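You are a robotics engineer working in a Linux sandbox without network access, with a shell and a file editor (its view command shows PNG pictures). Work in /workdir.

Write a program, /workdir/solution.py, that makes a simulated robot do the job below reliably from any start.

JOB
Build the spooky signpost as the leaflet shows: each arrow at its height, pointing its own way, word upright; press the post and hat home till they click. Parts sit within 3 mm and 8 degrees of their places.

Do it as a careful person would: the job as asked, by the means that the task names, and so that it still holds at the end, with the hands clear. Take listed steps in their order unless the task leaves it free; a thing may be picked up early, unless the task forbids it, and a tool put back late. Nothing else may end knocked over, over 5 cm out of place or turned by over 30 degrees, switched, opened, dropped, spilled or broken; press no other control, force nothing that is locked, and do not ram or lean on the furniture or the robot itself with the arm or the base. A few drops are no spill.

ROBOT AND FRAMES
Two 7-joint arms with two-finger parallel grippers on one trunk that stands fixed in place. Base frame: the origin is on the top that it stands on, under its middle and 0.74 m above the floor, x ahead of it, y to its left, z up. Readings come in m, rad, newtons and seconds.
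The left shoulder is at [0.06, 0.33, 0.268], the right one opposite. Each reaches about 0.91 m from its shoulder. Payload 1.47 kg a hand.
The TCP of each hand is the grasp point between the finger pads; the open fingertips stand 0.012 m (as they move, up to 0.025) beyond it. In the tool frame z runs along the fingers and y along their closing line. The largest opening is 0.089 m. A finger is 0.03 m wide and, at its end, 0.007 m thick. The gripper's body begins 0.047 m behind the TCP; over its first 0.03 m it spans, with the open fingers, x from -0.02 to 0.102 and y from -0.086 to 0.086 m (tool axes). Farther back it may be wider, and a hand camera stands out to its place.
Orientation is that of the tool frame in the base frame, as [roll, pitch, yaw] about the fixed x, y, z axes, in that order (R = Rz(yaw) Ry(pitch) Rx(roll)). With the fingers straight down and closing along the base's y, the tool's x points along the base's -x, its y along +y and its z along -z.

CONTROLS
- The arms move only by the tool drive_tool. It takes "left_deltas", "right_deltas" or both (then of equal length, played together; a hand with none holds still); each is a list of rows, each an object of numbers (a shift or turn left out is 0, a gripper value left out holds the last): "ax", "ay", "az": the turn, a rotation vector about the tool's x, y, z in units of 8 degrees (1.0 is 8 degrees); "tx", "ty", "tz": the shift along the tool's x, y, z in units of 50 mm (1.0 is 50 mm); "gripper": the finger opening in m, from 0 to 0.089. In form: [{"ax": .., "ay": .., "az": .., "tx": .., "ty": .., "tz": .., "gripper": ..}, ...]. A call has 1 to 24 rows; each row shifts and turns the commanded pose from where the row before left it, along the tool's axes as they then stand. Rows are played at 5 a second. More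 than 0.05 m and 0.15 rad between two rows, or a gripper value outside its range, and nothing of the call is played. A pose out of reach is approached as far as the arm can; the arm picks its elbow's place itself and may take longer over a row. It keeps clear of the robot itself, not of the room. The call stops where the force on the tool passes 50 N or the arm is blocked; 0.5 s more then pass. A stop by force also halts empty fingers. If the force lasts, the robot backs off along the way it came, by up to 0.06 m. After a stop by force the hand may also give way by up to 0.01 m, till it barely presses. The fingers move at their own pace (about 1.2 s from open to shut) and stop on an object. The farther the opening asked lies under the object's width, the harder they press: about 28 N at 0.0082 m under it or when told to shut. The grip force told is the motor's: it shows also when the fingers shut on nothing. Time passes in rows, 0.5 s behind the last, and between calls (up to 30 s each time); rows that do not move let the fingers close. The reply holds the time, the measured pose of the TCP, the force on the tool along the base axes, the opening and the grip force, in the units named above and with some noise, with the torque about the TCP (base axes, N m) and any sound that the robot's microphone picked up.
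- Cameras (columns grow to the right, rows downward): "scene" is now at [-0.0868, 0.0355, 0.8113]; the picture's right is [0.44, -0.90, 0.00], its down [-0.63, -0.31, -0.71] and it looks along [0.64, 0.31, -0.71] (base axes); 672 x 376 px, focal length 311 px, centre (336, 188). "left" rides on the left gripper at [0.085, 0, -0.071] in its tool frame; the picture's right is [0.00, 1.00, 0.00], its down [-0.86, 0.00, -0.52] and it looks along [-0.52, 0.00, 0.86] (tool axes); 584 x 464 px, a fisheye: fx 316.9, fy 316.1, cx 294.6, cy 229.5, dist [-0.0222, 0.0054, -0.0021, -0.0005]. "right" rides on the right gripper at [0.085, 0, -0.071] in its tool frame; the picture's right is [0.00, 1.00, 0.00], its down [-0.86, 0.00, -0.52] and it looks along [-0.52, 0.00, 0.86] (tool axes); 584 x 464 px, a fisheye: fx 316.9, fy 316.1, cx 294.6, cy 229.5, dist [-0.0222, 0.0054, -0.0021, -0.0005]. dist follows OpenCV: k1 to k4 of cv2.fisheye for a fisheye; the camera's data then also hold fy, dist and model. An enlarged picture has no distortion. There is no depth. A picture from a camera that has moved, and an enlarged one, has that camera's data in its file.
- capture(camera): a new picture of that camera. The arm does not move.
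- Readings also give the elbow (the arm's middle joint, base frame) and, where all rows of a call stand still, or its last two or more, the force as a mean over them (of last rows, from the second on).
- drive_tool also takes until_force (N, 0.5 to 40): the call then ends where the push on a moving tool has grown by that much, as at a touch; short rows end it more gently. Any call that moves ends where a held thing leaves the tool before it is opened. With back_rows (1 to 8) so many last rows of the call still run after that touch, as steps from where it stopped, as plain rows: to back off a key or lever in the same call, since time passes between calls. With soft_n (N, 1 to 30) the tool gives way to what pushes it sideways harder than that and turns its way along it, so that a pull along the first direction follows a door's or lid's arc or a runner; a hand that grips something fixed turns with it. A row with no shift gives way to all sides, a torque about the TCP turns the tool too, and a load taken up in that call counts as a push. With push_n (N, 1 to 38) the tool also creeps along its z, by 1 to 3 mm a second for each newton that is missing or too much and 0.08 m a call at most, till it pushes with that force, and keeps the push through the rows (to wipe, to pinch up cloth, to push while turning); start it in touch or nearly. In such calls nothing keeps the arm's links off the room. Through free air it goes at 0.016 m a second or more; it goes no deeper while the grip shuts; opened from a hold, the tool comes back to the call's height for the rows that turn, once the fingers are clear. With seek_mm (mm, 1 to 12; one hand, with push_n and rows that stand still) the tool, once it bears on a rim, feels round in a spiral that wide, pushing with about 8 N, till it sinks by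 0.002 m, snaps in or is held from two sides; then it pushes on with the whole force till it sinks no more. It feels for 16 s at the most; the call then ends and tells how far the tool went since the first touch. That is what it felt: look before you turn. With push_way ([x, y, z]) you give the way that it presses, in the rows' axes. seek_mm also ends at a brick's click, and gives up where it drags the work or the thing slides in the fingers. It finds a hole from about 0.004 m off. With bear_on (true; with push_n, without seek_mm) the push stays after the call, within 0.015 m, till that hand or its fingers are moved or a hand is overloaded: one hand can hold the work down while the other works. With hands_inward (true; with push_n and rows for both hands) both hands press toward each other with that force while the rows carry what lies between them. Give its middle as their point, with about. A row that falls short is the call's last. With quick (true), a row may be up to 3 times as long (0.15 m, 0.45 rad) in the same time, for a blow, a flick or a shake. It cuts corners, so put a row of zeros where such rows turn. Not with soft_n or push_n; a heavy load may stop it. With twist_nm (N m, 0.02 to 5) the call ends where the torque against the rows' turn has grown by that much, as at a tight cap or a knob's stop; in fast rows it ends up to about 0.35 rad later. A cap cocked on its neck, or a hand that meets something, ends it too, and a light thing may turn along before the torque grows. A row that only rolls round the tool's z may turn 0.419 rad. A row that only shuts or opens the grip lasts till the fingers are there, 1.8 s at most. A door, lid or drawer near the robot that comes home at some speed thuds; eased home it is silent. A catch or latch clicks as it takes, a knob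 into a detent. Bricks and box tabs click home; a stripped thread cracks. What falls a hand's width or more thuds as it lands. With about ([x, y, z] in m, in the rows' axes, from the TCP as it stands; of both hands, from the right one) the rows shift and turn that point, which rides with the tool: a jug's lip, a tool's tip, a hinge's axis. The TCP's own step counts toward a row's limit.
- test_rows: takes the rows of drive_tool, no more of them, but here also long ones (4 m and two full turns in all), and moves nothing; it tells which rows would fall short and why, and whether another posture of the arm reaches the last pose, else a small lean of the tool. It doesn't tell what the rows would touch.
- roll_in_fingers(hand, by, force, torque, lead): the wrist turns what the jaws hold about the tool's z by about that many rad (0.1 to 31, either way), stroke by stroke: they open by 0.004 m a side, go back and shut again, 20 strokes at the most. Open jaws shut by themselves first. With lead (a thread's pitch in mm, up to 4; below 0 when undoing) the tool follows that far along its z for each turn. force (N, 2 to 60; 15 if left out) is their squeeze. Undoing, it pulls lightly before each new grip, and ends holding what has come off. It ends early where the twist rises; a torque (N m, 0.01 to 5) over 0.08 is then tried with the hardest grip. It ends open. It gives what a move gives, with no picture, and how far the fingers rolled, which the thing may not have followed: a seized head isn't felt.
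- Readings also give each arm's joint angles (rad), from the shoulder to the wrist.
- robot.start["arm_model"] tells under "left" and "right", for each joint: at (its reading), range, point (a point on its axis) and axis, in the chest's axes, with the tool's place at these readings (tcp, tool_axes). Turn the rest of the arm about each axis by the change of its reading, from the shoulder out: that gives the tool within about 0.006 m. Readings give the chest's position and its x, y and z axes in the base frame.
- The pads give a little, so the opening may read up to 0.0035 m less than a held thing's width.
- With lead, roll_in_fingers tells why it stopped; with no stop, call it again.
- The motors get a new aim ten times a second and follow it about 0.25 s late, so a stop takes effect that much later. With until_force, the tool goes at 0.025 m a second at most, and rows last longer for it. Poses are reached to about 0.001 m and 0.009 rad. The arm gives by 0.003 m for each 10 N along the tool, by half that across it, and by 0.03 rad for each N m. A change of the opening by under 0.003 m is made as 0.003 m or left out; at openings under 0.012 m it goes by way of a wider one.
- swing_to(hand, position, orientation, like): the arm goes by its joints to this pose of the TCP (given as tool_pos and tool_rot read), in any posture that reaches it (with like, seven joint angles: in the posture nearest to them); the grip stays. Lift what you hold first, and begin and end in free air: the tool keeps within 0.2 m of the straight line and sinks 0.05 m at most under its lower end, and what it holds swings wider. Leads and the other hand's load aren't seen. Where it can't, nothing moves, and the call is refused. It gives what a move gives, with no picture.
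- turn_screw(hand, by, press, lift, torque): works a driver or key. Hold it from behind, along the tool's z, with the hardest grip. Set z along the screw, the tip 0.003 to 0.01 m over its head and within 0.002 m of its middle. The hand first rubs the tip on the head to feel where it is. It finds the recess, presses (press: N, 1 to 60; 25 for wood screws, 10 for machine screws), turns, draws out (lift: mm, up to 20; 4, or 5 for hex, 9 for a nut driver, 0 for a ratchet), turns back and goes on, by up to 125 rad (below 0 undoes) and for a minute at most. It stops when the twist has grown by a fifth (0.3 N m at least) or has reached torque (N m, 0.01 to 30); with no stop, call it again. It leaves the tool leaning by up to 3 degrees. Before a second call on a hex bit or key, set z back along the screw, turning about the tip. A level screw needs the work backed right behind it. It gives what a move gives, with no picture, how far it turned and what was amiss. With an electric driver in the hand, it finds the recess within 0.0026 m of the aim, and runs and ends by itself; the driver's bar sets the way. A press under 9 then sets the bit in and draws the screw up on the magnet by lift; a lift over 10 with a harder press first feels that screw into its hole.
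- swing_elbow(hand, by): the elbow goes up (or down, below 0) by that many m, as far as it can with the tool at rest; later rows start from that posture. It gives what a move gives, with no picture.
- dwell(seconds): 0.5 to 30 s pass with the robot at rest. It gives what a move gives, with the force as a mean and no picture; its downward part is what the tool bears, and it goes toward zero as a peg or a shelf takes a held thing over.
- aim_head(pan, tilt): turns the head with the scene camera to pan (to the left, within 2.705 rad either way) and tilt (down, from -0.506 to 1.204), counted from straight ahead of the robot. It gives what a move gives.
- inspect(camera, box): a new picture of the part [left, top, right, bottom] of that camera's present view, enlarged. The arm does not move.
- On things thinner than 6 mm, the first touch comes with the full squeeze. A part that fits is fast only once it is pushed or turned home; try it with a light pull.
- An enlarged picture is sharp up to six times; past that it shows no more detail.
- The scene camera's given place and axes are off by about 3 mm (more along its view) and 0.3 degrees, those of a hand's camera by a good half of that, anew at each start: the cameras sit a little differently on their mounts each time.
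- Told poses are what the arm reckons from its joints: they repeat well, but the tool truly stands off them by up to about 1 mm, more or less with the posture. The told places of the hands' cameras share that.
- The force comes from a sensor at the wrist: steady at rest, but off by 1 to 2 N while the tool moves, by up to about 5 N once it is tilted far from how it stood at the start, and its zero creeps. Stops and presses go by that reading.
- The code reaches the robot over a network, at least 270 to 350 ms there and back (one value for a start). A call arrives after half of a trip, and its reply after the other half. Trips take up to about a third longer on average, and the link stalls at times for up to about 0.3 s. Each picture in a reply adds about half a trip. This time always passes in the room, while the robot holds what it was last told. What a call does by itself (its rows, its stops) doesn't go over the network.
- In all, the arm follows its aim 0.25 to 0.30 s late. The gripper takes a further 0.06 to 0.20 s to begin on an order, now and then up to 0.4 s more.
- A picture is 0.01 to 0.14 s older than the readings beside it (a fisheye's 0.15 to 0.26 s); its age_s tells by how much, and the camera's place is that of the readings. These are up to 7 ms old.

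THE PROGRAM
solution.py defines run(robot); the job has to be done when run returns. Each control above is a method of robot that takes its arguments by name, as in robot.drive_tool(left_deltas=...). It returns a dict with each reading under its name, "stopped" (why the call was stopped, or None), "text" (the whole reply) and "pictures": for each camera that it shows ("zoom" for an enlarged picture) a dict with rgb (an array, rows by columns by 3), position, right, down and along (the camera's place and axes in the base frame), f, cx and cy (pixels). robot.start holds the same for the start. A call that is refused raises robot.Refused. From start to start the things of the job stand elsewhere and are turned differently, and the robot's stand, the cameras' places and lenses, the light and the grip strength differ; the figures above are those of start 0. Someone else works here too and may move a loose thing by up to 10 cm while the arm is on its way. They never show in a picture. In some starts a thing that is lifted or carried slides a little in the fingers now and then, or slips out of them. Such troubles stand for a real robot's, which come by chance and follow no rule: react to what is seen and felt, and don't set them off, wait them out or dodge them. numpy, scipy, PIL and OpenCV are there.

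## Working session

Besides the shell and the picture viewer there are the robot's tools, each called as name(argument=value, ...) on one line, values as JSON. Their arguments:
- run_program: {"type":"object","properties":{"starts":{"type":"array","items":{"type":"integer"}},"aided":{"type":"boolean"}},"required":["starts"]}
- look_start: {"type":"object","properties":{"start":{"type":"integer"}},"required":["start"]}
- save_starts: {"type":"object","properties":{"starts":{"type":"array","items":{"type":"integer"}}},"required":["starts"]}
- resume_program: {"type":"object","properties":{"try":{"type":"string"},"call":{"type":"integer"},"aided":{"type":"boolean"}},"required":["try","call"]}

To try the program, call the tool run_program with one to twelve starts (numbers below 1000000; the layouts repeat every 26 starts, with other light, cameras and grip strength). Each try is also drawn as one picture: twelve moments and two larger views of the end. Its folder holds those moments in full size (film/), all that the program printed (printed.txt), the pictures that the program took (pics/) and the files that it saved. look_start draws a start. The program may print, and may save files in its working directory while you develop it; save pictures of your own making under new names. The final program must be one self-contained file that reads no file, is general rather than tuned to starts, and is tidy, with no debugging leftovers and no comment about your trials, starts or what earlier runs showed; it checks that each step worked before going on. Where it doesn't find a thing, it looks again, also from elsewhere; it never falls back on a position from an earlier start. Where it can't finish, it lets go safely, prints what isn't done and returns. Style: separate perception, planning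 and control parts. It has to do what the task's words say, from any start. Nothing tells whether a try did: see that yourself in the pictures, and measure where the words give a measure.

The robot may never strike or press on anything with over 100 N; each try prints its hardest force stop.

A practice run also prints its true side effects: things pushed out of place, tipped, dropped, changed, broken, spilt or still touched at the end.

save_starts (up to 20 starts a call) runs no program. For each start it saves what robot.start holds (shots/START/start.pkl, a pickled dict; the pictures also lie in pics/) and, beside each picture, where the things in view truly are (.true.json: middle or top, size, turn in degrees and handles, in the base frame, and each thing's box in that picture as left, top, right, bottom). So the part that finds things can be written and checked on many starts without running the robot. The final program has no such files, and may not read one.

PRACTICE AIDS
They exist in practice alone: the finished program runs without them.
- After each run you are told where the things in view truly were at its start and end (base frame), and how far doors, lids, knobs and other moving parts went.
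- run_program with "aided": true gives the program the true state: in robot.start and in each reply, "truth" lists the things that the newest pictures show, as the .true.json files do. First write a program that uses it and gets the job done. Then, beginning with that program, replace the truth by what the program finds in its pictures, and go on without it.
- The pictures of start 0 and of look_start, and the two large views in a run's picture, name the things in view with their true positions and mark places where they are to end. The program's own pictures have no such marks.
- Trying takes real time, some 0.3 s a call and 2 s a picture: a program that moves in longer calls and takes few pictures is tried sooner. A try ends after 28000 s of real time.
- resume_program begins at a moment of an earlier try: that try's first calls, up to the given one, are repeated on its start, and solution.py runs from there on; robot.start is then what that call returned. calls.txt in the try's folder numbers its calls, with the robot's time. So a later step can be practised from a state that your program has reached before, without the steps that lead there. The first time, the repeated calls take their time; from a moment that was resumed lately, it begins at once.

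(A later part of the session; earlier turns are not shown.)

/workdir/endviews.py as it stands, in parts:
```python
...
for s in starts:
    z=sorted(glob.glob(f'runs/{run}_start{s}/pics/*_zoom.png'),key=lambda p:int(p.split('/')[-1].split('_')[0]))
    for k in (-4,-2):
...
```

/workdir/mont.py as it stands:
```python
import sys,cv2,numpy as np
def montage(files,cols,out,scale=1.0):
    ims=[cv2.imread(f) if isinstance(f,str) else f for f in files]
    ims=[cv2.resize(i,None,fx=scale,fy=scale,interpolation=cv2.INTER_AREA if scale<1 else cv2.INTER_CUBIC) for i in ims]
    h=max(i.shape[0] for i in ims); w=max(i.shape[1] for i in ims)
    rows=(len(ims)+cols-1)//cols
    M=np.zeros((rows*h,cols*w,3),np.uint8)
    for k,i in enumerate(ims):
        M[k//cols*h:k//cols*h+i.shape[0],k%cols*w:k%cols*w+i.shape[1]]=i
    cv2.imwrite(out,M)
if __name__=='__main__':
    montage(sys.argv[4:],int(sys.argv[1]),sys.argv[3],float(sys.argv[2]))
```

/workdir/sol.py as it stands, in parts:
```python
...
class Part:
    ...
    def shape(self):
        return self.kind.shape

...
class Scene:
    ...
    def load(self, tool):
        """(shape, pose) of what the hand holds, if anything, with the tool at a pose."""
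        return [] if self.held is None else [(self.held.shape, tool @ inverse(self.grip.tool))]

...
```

View /workdir/v/a.png

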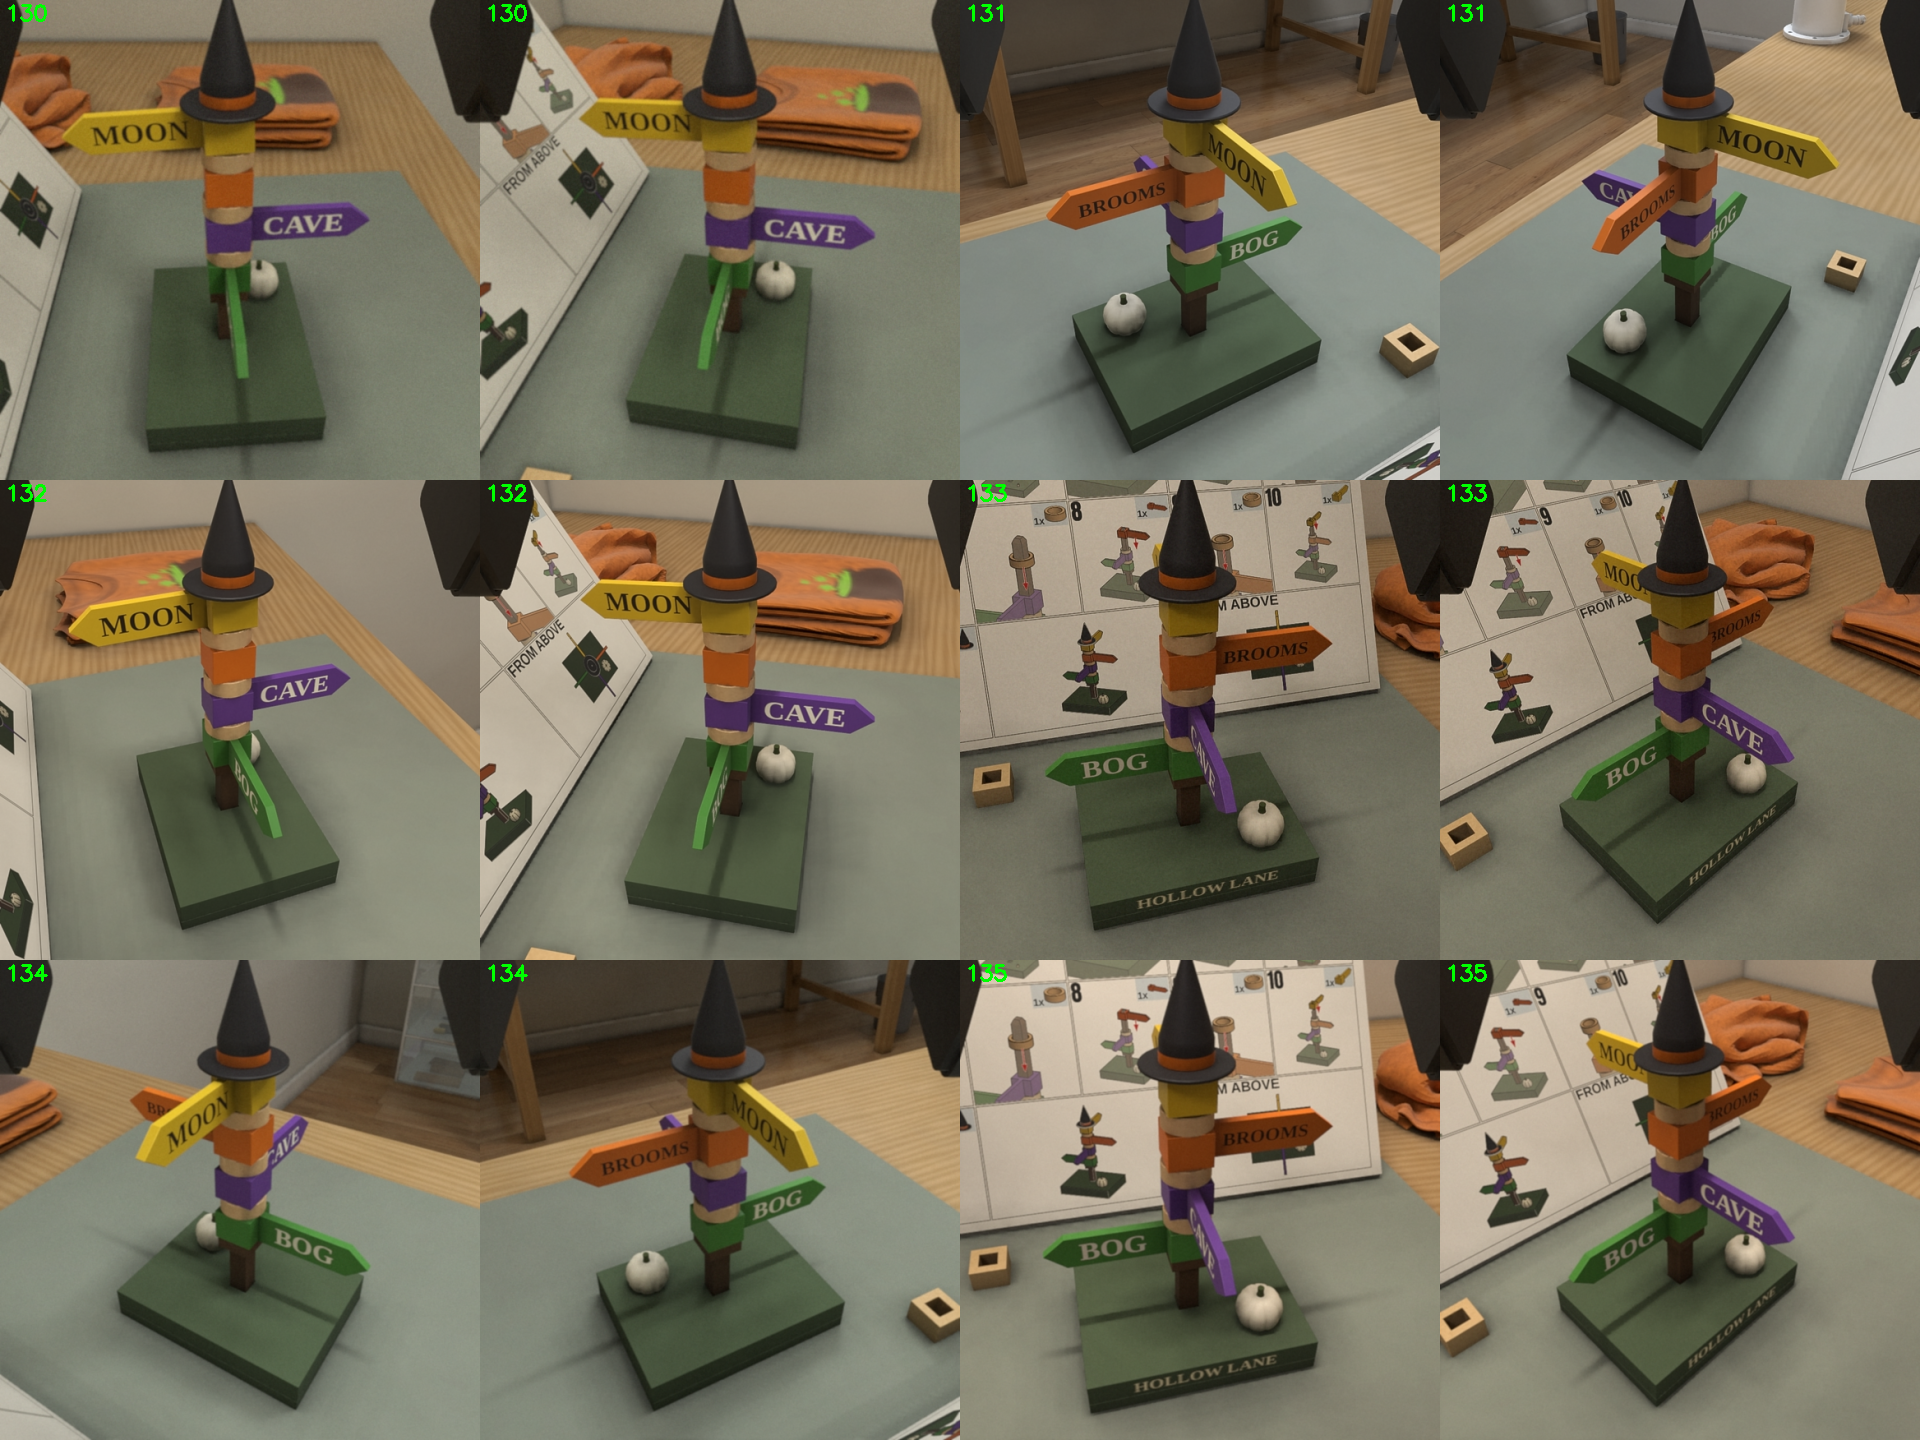

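View /workdir/v/b.png

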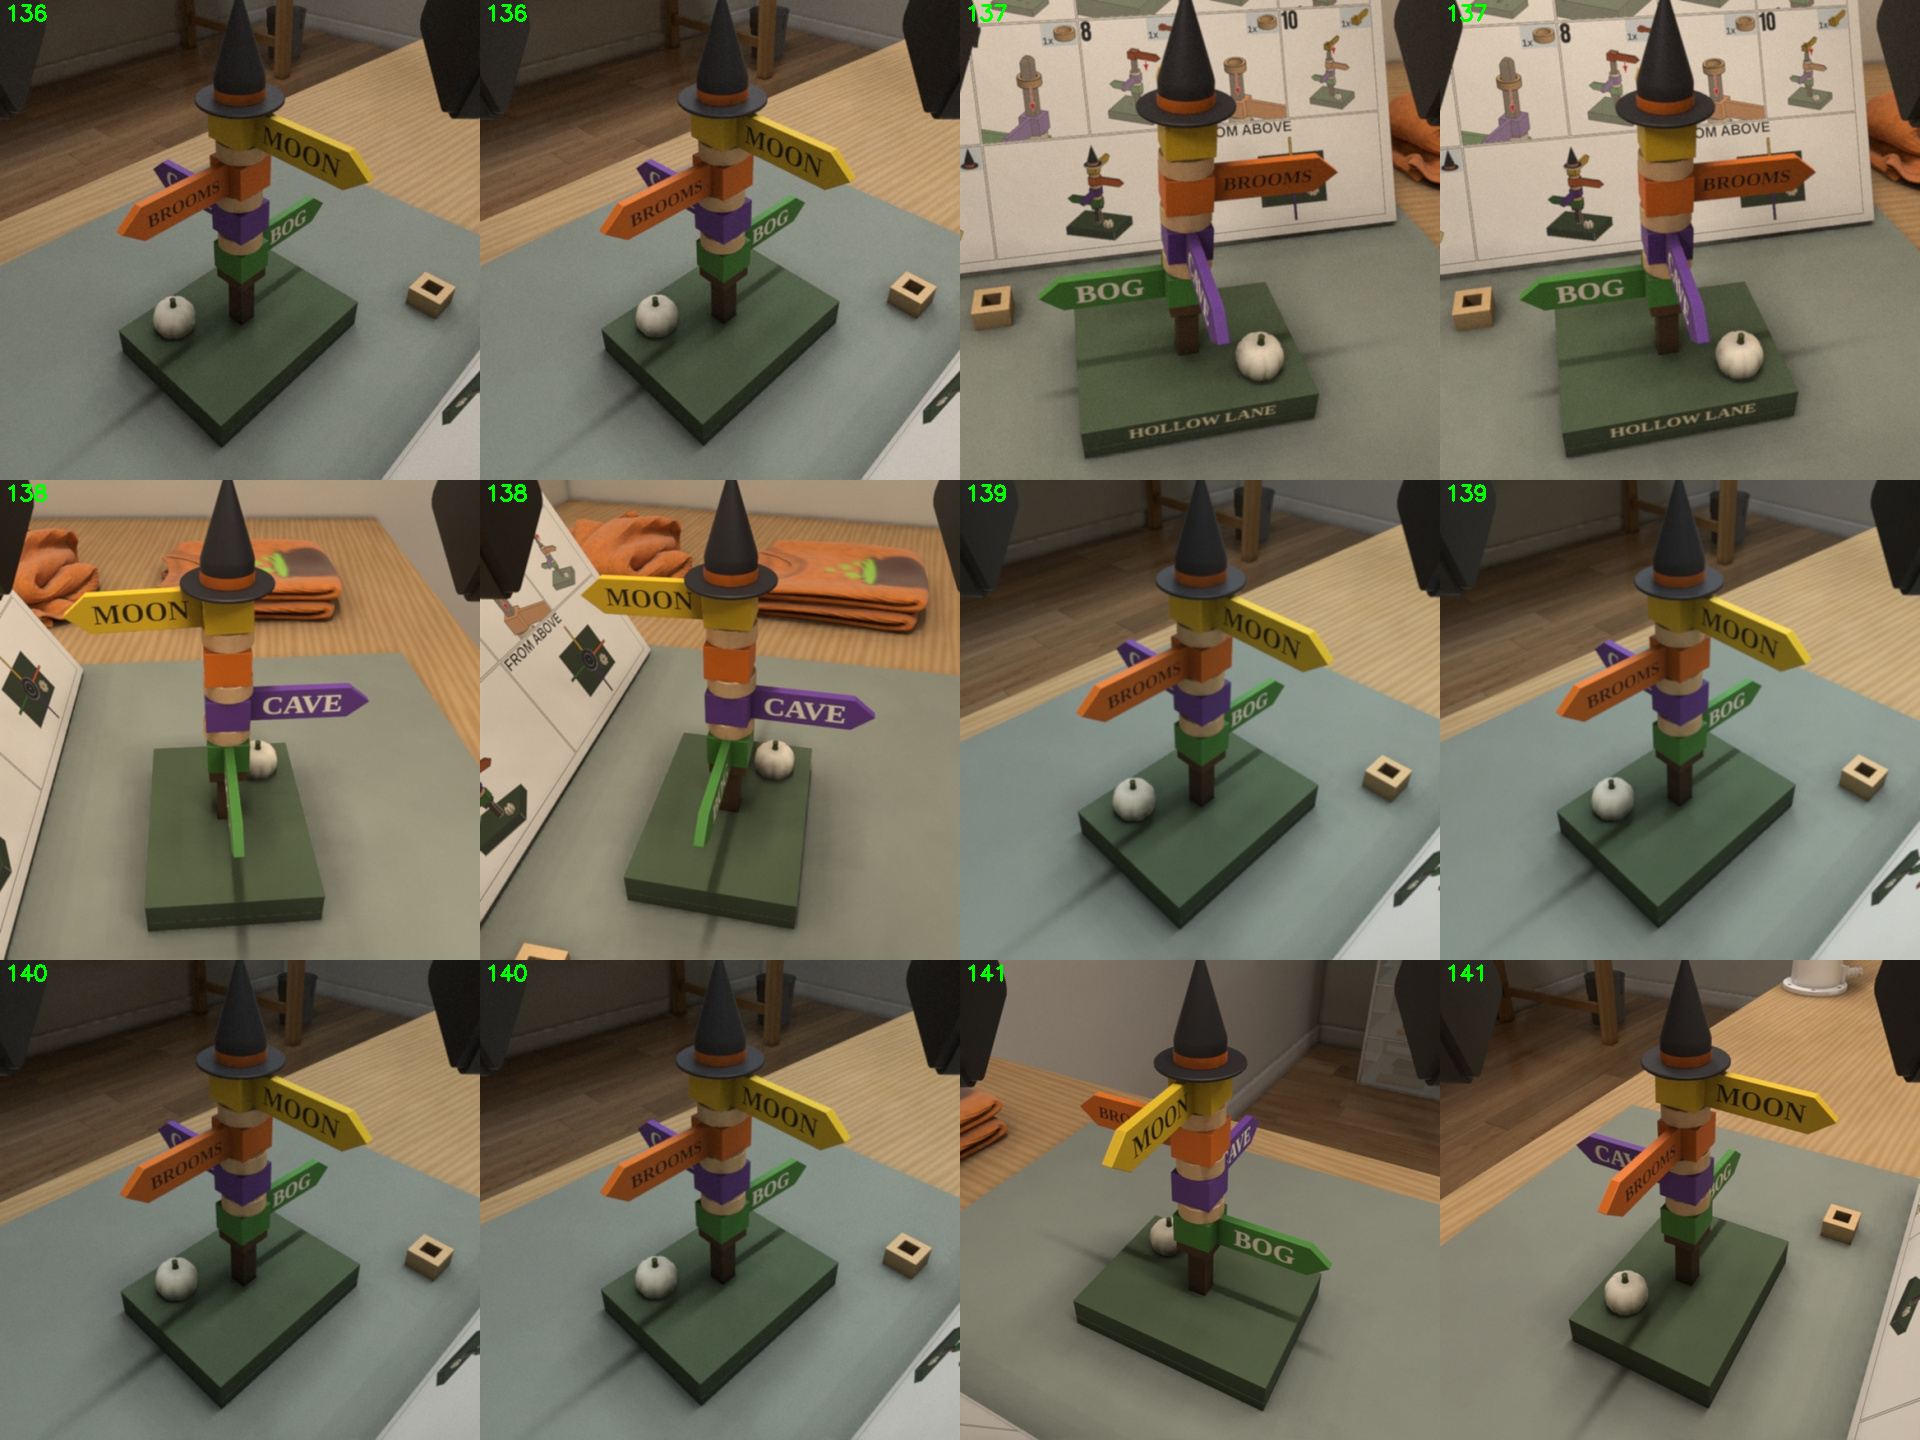

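```bash
cd /workdir && cat > endviews2.py <<'EOF'
import sys,glob,cv2,json,numpy as np
from mont import montage
run=sys.argv[1]; starts=sys.argv[3:]
fs=[]
for s in starts:
    d=f'runs/{run}_start{s}'
    im=cv2.imread(d+'/film.png'); print(s,im.shape)
    print(sorted(glob.glob(d+'/film/*')))
    break
EOF
python endviews2.py 033 x 130; python -c "
import cv2
im=cv2.imread('/workdir/runs/033_start130/film/11_1069s.png');print(im.shape)"
```

```text
130 (1000, 1280, 3)
['runs/033_start130/film/00_0s.png', 'runs/033_start130/film/01_41s.png', 'runs/033_start130/film/02_81s.png', 'runs/033_start130/film/03_129s.png', 'runs/033_start130/film/04_179s.png', 'runs/033_start130/film/05_250s.png', 'runs/033_start130/film/06_360s.png', 'runs/033_start130/film/07_496s.png', 'runs/033_start130/film/08_681s.png', 'runs/033_start130/film/09_800s.png', 'runs/033_start130/film/10_940s.png', 'runs/033_start130/film/11_1069s.png']
(400, 640, 3)
```

View /workdir/runs/033_start130/film.png

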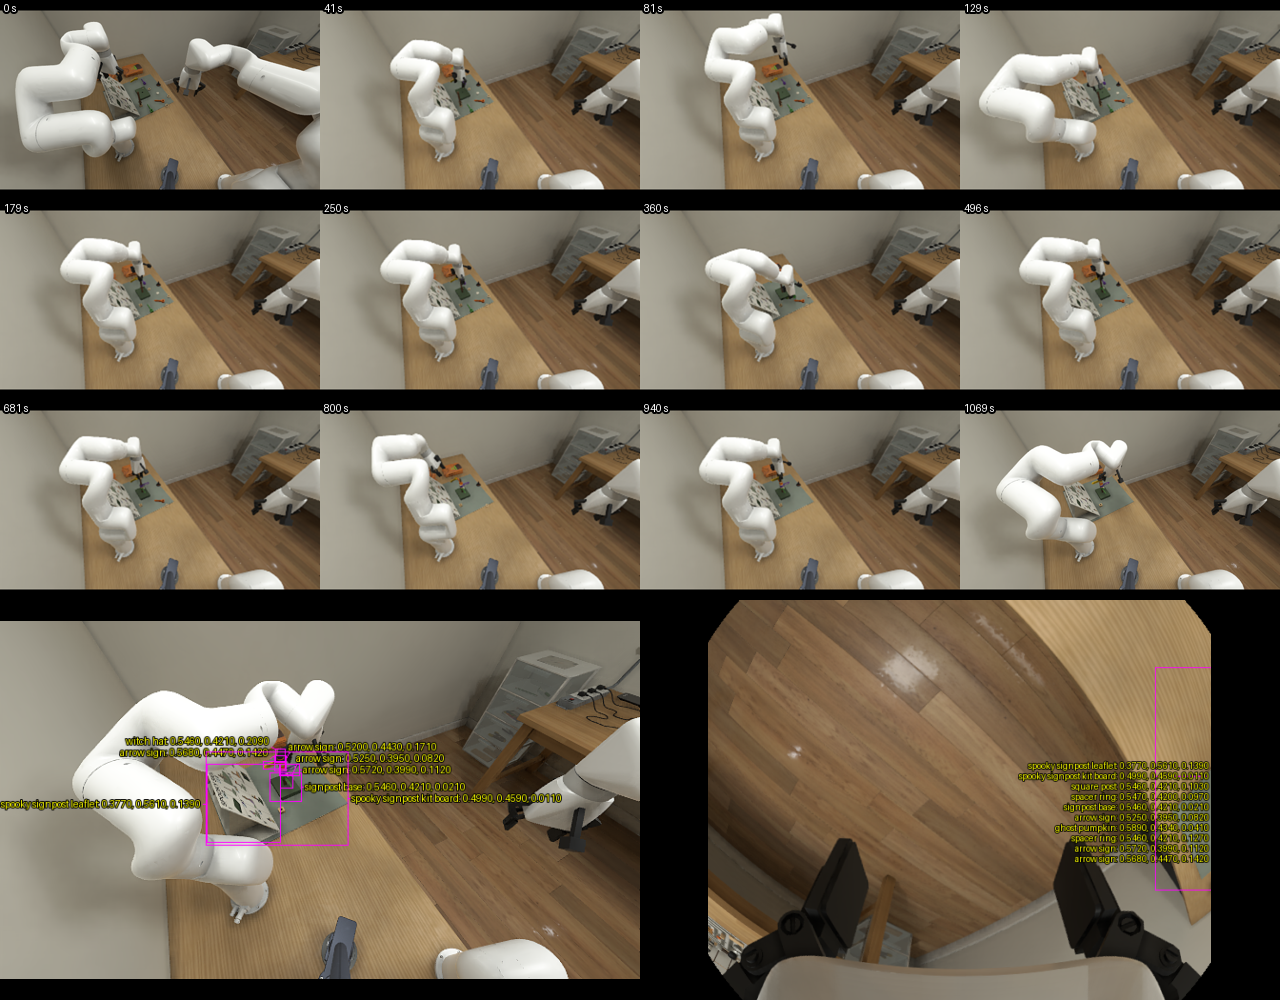

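```bash
cd /workdir && grep -n "def inspect_seat\|def check\|def verify\|zoom\|inspect" solution.py | head -40; for s in 130; do grep -n -i "inspect" runs/033_start$s/calls.txt | tail -60 | cut -c1-150; done
```

```text
1839:    def zoom(self, points, border=0.0):
1848:        return self.picture(self.robot.inspect(camera=self.side, box=box), 'zoom')
1876:    def zoom(self, points, border=0.0):
1877:        picture = self.hand.zoom(points, border)
1885:        return self.zoom(points, border)
1902:        hand.correct_fingers(finger_offset(hand.zoom(apply(hand.tool, [(0.016, 0, 0)]), 32 * MM)))
1939:        pictures = [hand.capture()] + [self.zoom(apply(scene.board, spot + (u, v, 0) + corners))
1969:        picture = self.zoom(apply(part.pose, part.shape.cloud), 12 * MM)
1982:            picture = hand.zoom(apply(hand.tool @ expected, shape.cloud), border)
1994:        picture = self.zoom(mouth + np.array([-Z, Z * 0.2]) * size * part.on_post, size)
2028:            close = self.zoom(apply(goal, part.shape.cloud), 12 * MM)
2097:    def check(self, part):
245:245 415.9 s inspect
257:257 435.2 s inspect
258:258 435.8 s inspect
262:262 442.5 s inspect
268:268 457.5 s inspect
277:277 472.3 s inspect
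282:282 481.2 s inspect
283:283 482.0 s inspect
308:308 519.1 s inspect
314:314 530.8 s inspect
315:315 531.4 s inspect
319:319 538.3 s inspect
323:323 549.9 s inspect
332:332 564.7 s inspect
337:337 575.8 s inspect
338:338 577.8 s inspect
365:365 616.8 s inspect
371:371 629.2 s inspect
372:372 629.8 s inspect
376:376 635.8 s inspect
381:381 646.3 s inspect
391:391 662.9 s inspect
397:397 676.3 s inspect
398:398 677.1 s inspect
416:416 702.8 s inspect
421:421 710.7 s inspect
422:422 711.4 s inspect
426:426 716.8 s inspect
430:430 726.9 s inspect
440:440 742.2 s inspect
444:444 750.8 s inspect
445:445 752.6 s inspect
469:469 787.4 s inspect
475:475 798.5 s inspect
476:476 799.1 s inspect
481:481 808.1 s inspect
484:484 812.9 s inspect
497:497 832.6 s inspect
502:502 843.1 s inspect
503:503 844.0 s inspect
521:521 869.1 s inspect
527:527 880.0 s inspect
528:528 880.5 s inspect
531:531 885.0 s inspect
535:535 896.2 s inspect
544:544 911.0 s inspect
549:549 921.9 s inspect
550:550 922.6 s inspect
580:580 964.9 s inspect
585:585 974.6 s inspect
586:586 975.2 s inspect
590:590 981.2 s inspect
595:595 994.8 s inspect
606:606 1012.6 s inspect
612:612 1026.1 s inspect
613:613 1026.8 s inspect
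637:637 1060.9 s inspect
638:638 1061.5 s inspect
641:641 1064.9 s inspect
642:642 1065.6 s inspect
```

```bash
cd /workdir && cat > allzooms.py <<'EOF'
import sys,glob,cv2
from mont import montage
run,out,s,last=sys.argv[1:5]
z=sorted(glob.glob(f'runs/{run}_start{s}/pics/*_zoom.png'),key=lambda p:int(p.split('/')[-1].split('_')[0]))
fs=[]
for f in z[-int(last):]:
    im=cv2.rotate(cv2.imread(f),cv2.ROTATE_180)
    k=200/max(im.shape[:2]); im=cv2.resize(im,None,fx=k,fy=k,interpolation=cv2.INTER_AREA)
    cv2.putText(im,f.split('/')[-1][:3],(3,14),0,0.5,(0,255,0),1)
    fs.append(im)
montage(fs,10,out)
EOF
python allzooms.py 033 v/a.png 130 60
```

```text
(no output)
```

View /workdir/v/a.png

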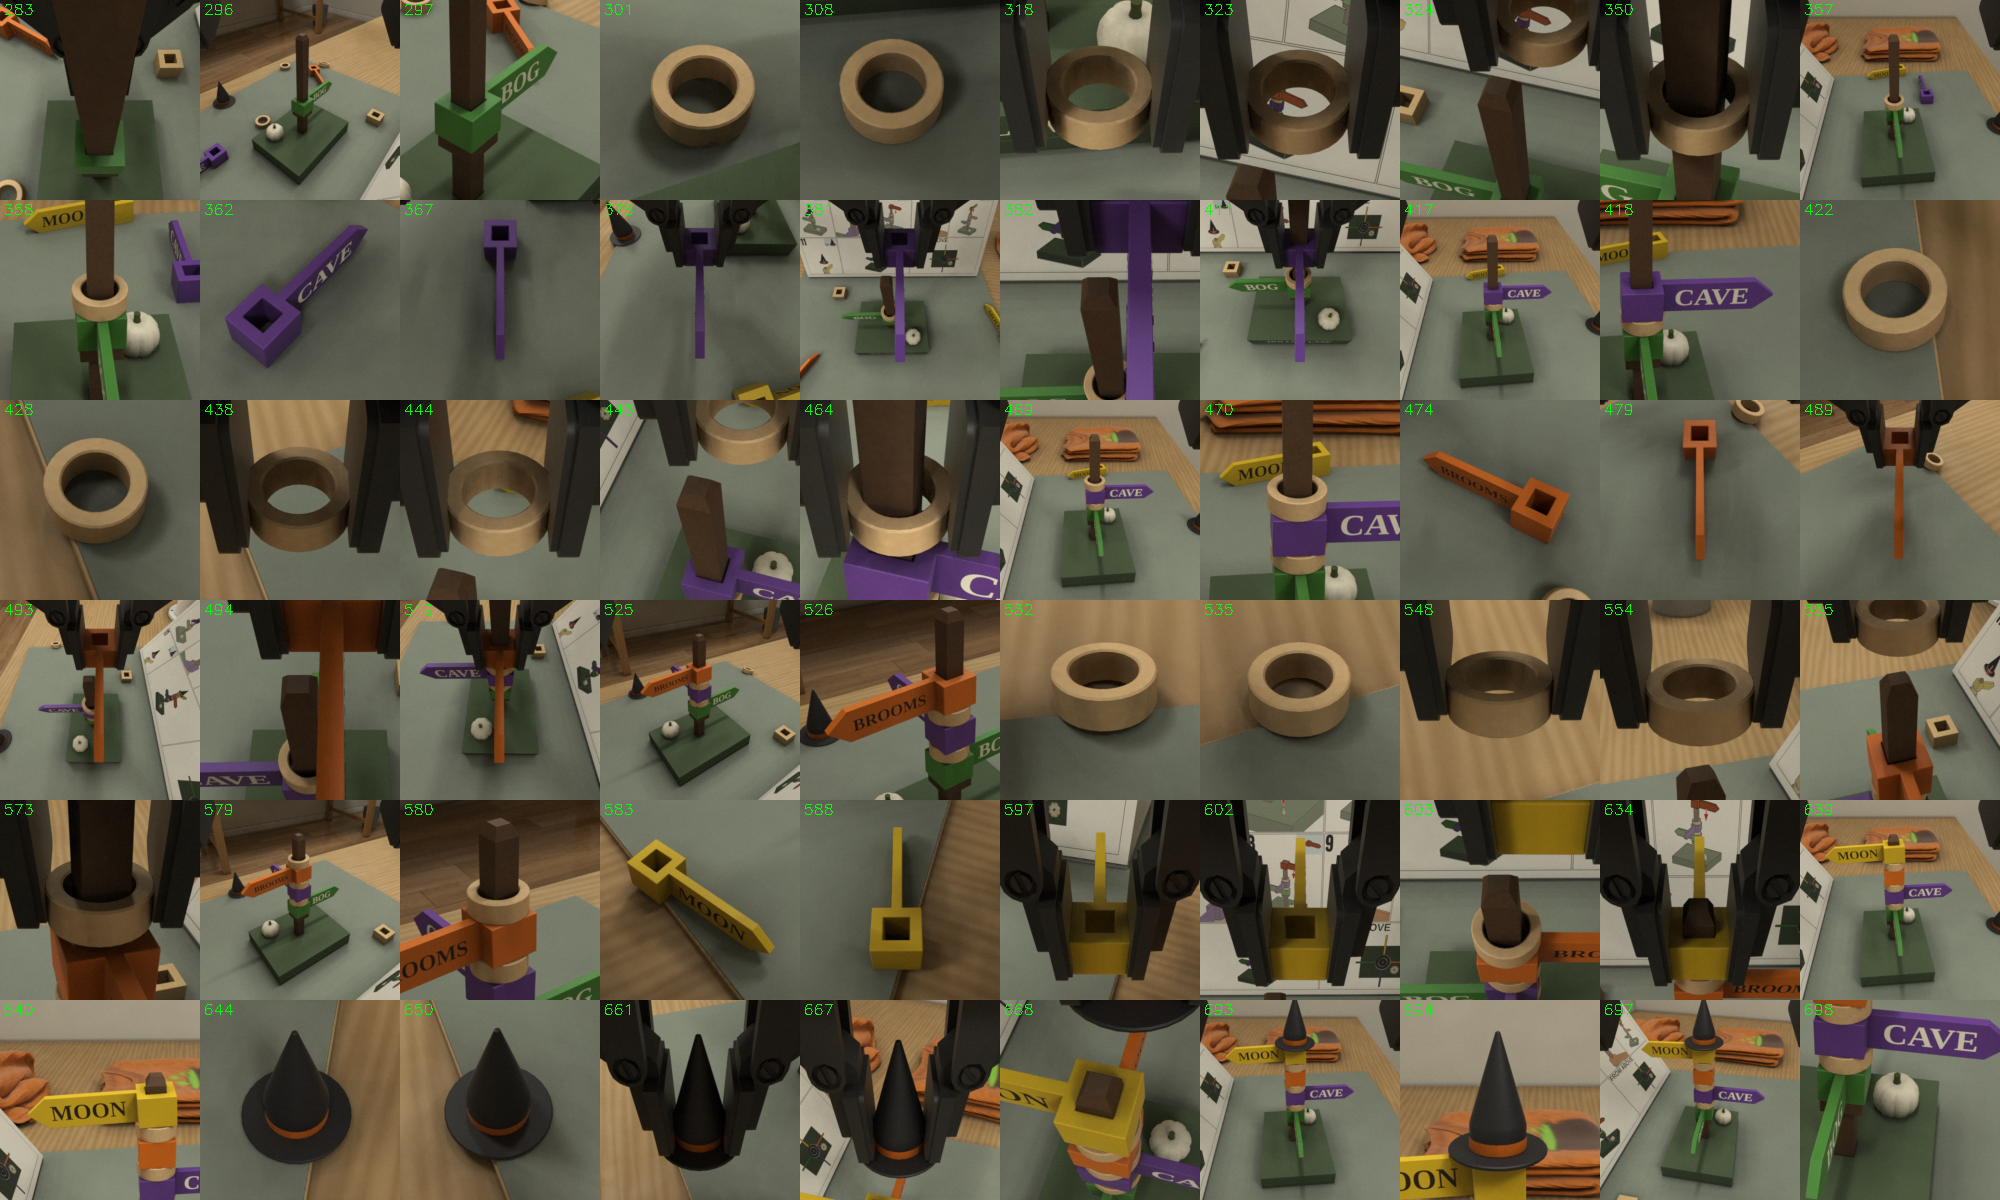

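```bash
cd /workdir && cat runs/033_start130/pics/297_zoom.json; echo; cat runs/033_start130/pics/382_zoom.json; echo; cat > checks.py <<'EOF'
import sys,glob,cv2,json,numpy as np
from mont import montage
run,out=sys.argv[1:3]
fs=[]
HUE={'g':(45,70),'p':(120,145),'o':(5,14),'y':(20,32)}
for s in sys.argv[3:]:
    z=sorted(glob.glob(f'runs/{run}_start{s}/pics/*_zoom.png'),key=lambda p:int(p.split('/')[-1].split('_')[0]))
    n=lambda p:int(p.split('/')[-1].split('_')[0])
    pairs=[(a,b) for a,b in zip(z,z[1:]) if n(b)==n(a)+1]
    ch=[]
    for a,b in pairs:
        j=json.load(open(a[:-4]+'.json'))
        if j['along'][2]>-0.72: ch.append(b)
    # the last eleven checks: post/pumpkin .. hat, pumpkin
    pick=[ch[k] for k in (-9,-7,-5,-3)]
    for f in pick:
        im=cv2.rotate(cv2.imread(f),cv2.ROTATE_180)
        k=240/max(im.shape[:2]); im=cv2.resize(im,None,fx=k,fy=k,interpolation=cv2.INTER_AREA)
        cv2.putText(im,s+':'+f.split('/')[-1][:3],(3,14),0,0.5,(0,255,0),1)
        fs.append(im)
    print(s,len(ch))
montage(fs,8,out)
EOF
python checks.py 033 v/a.png 130 131 132 133 134 135 136 137 138 139 140 141
```

```text
{"position": [0.5474, 0.666, 0.2857], "right": [1.0, -0.0, -0.0004], "down": [0.0003, -0.5591, 0.8291], "along": [-0.0002, -0.8291, -0.5591], "f": 1828.2, "cx": 386.2, "cy": 433.5, "age_s": 0.193}
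{"position": [0.614, 0.3796, 0.3107], "right": [-0.6484, -0.7613, -0.0109], "down": [-0.6511, 0.547, 0.5262], "along": [-0.3946, 0.3484, -0.8502], "f": 1240.2, "cx": 173.8, "cy": 309.0, "age_s": 0.199}
130 12
131 12
132 14
133 18
134 11
135 12
136 11
137 14
138 11
139 13
140 11
141 13
```

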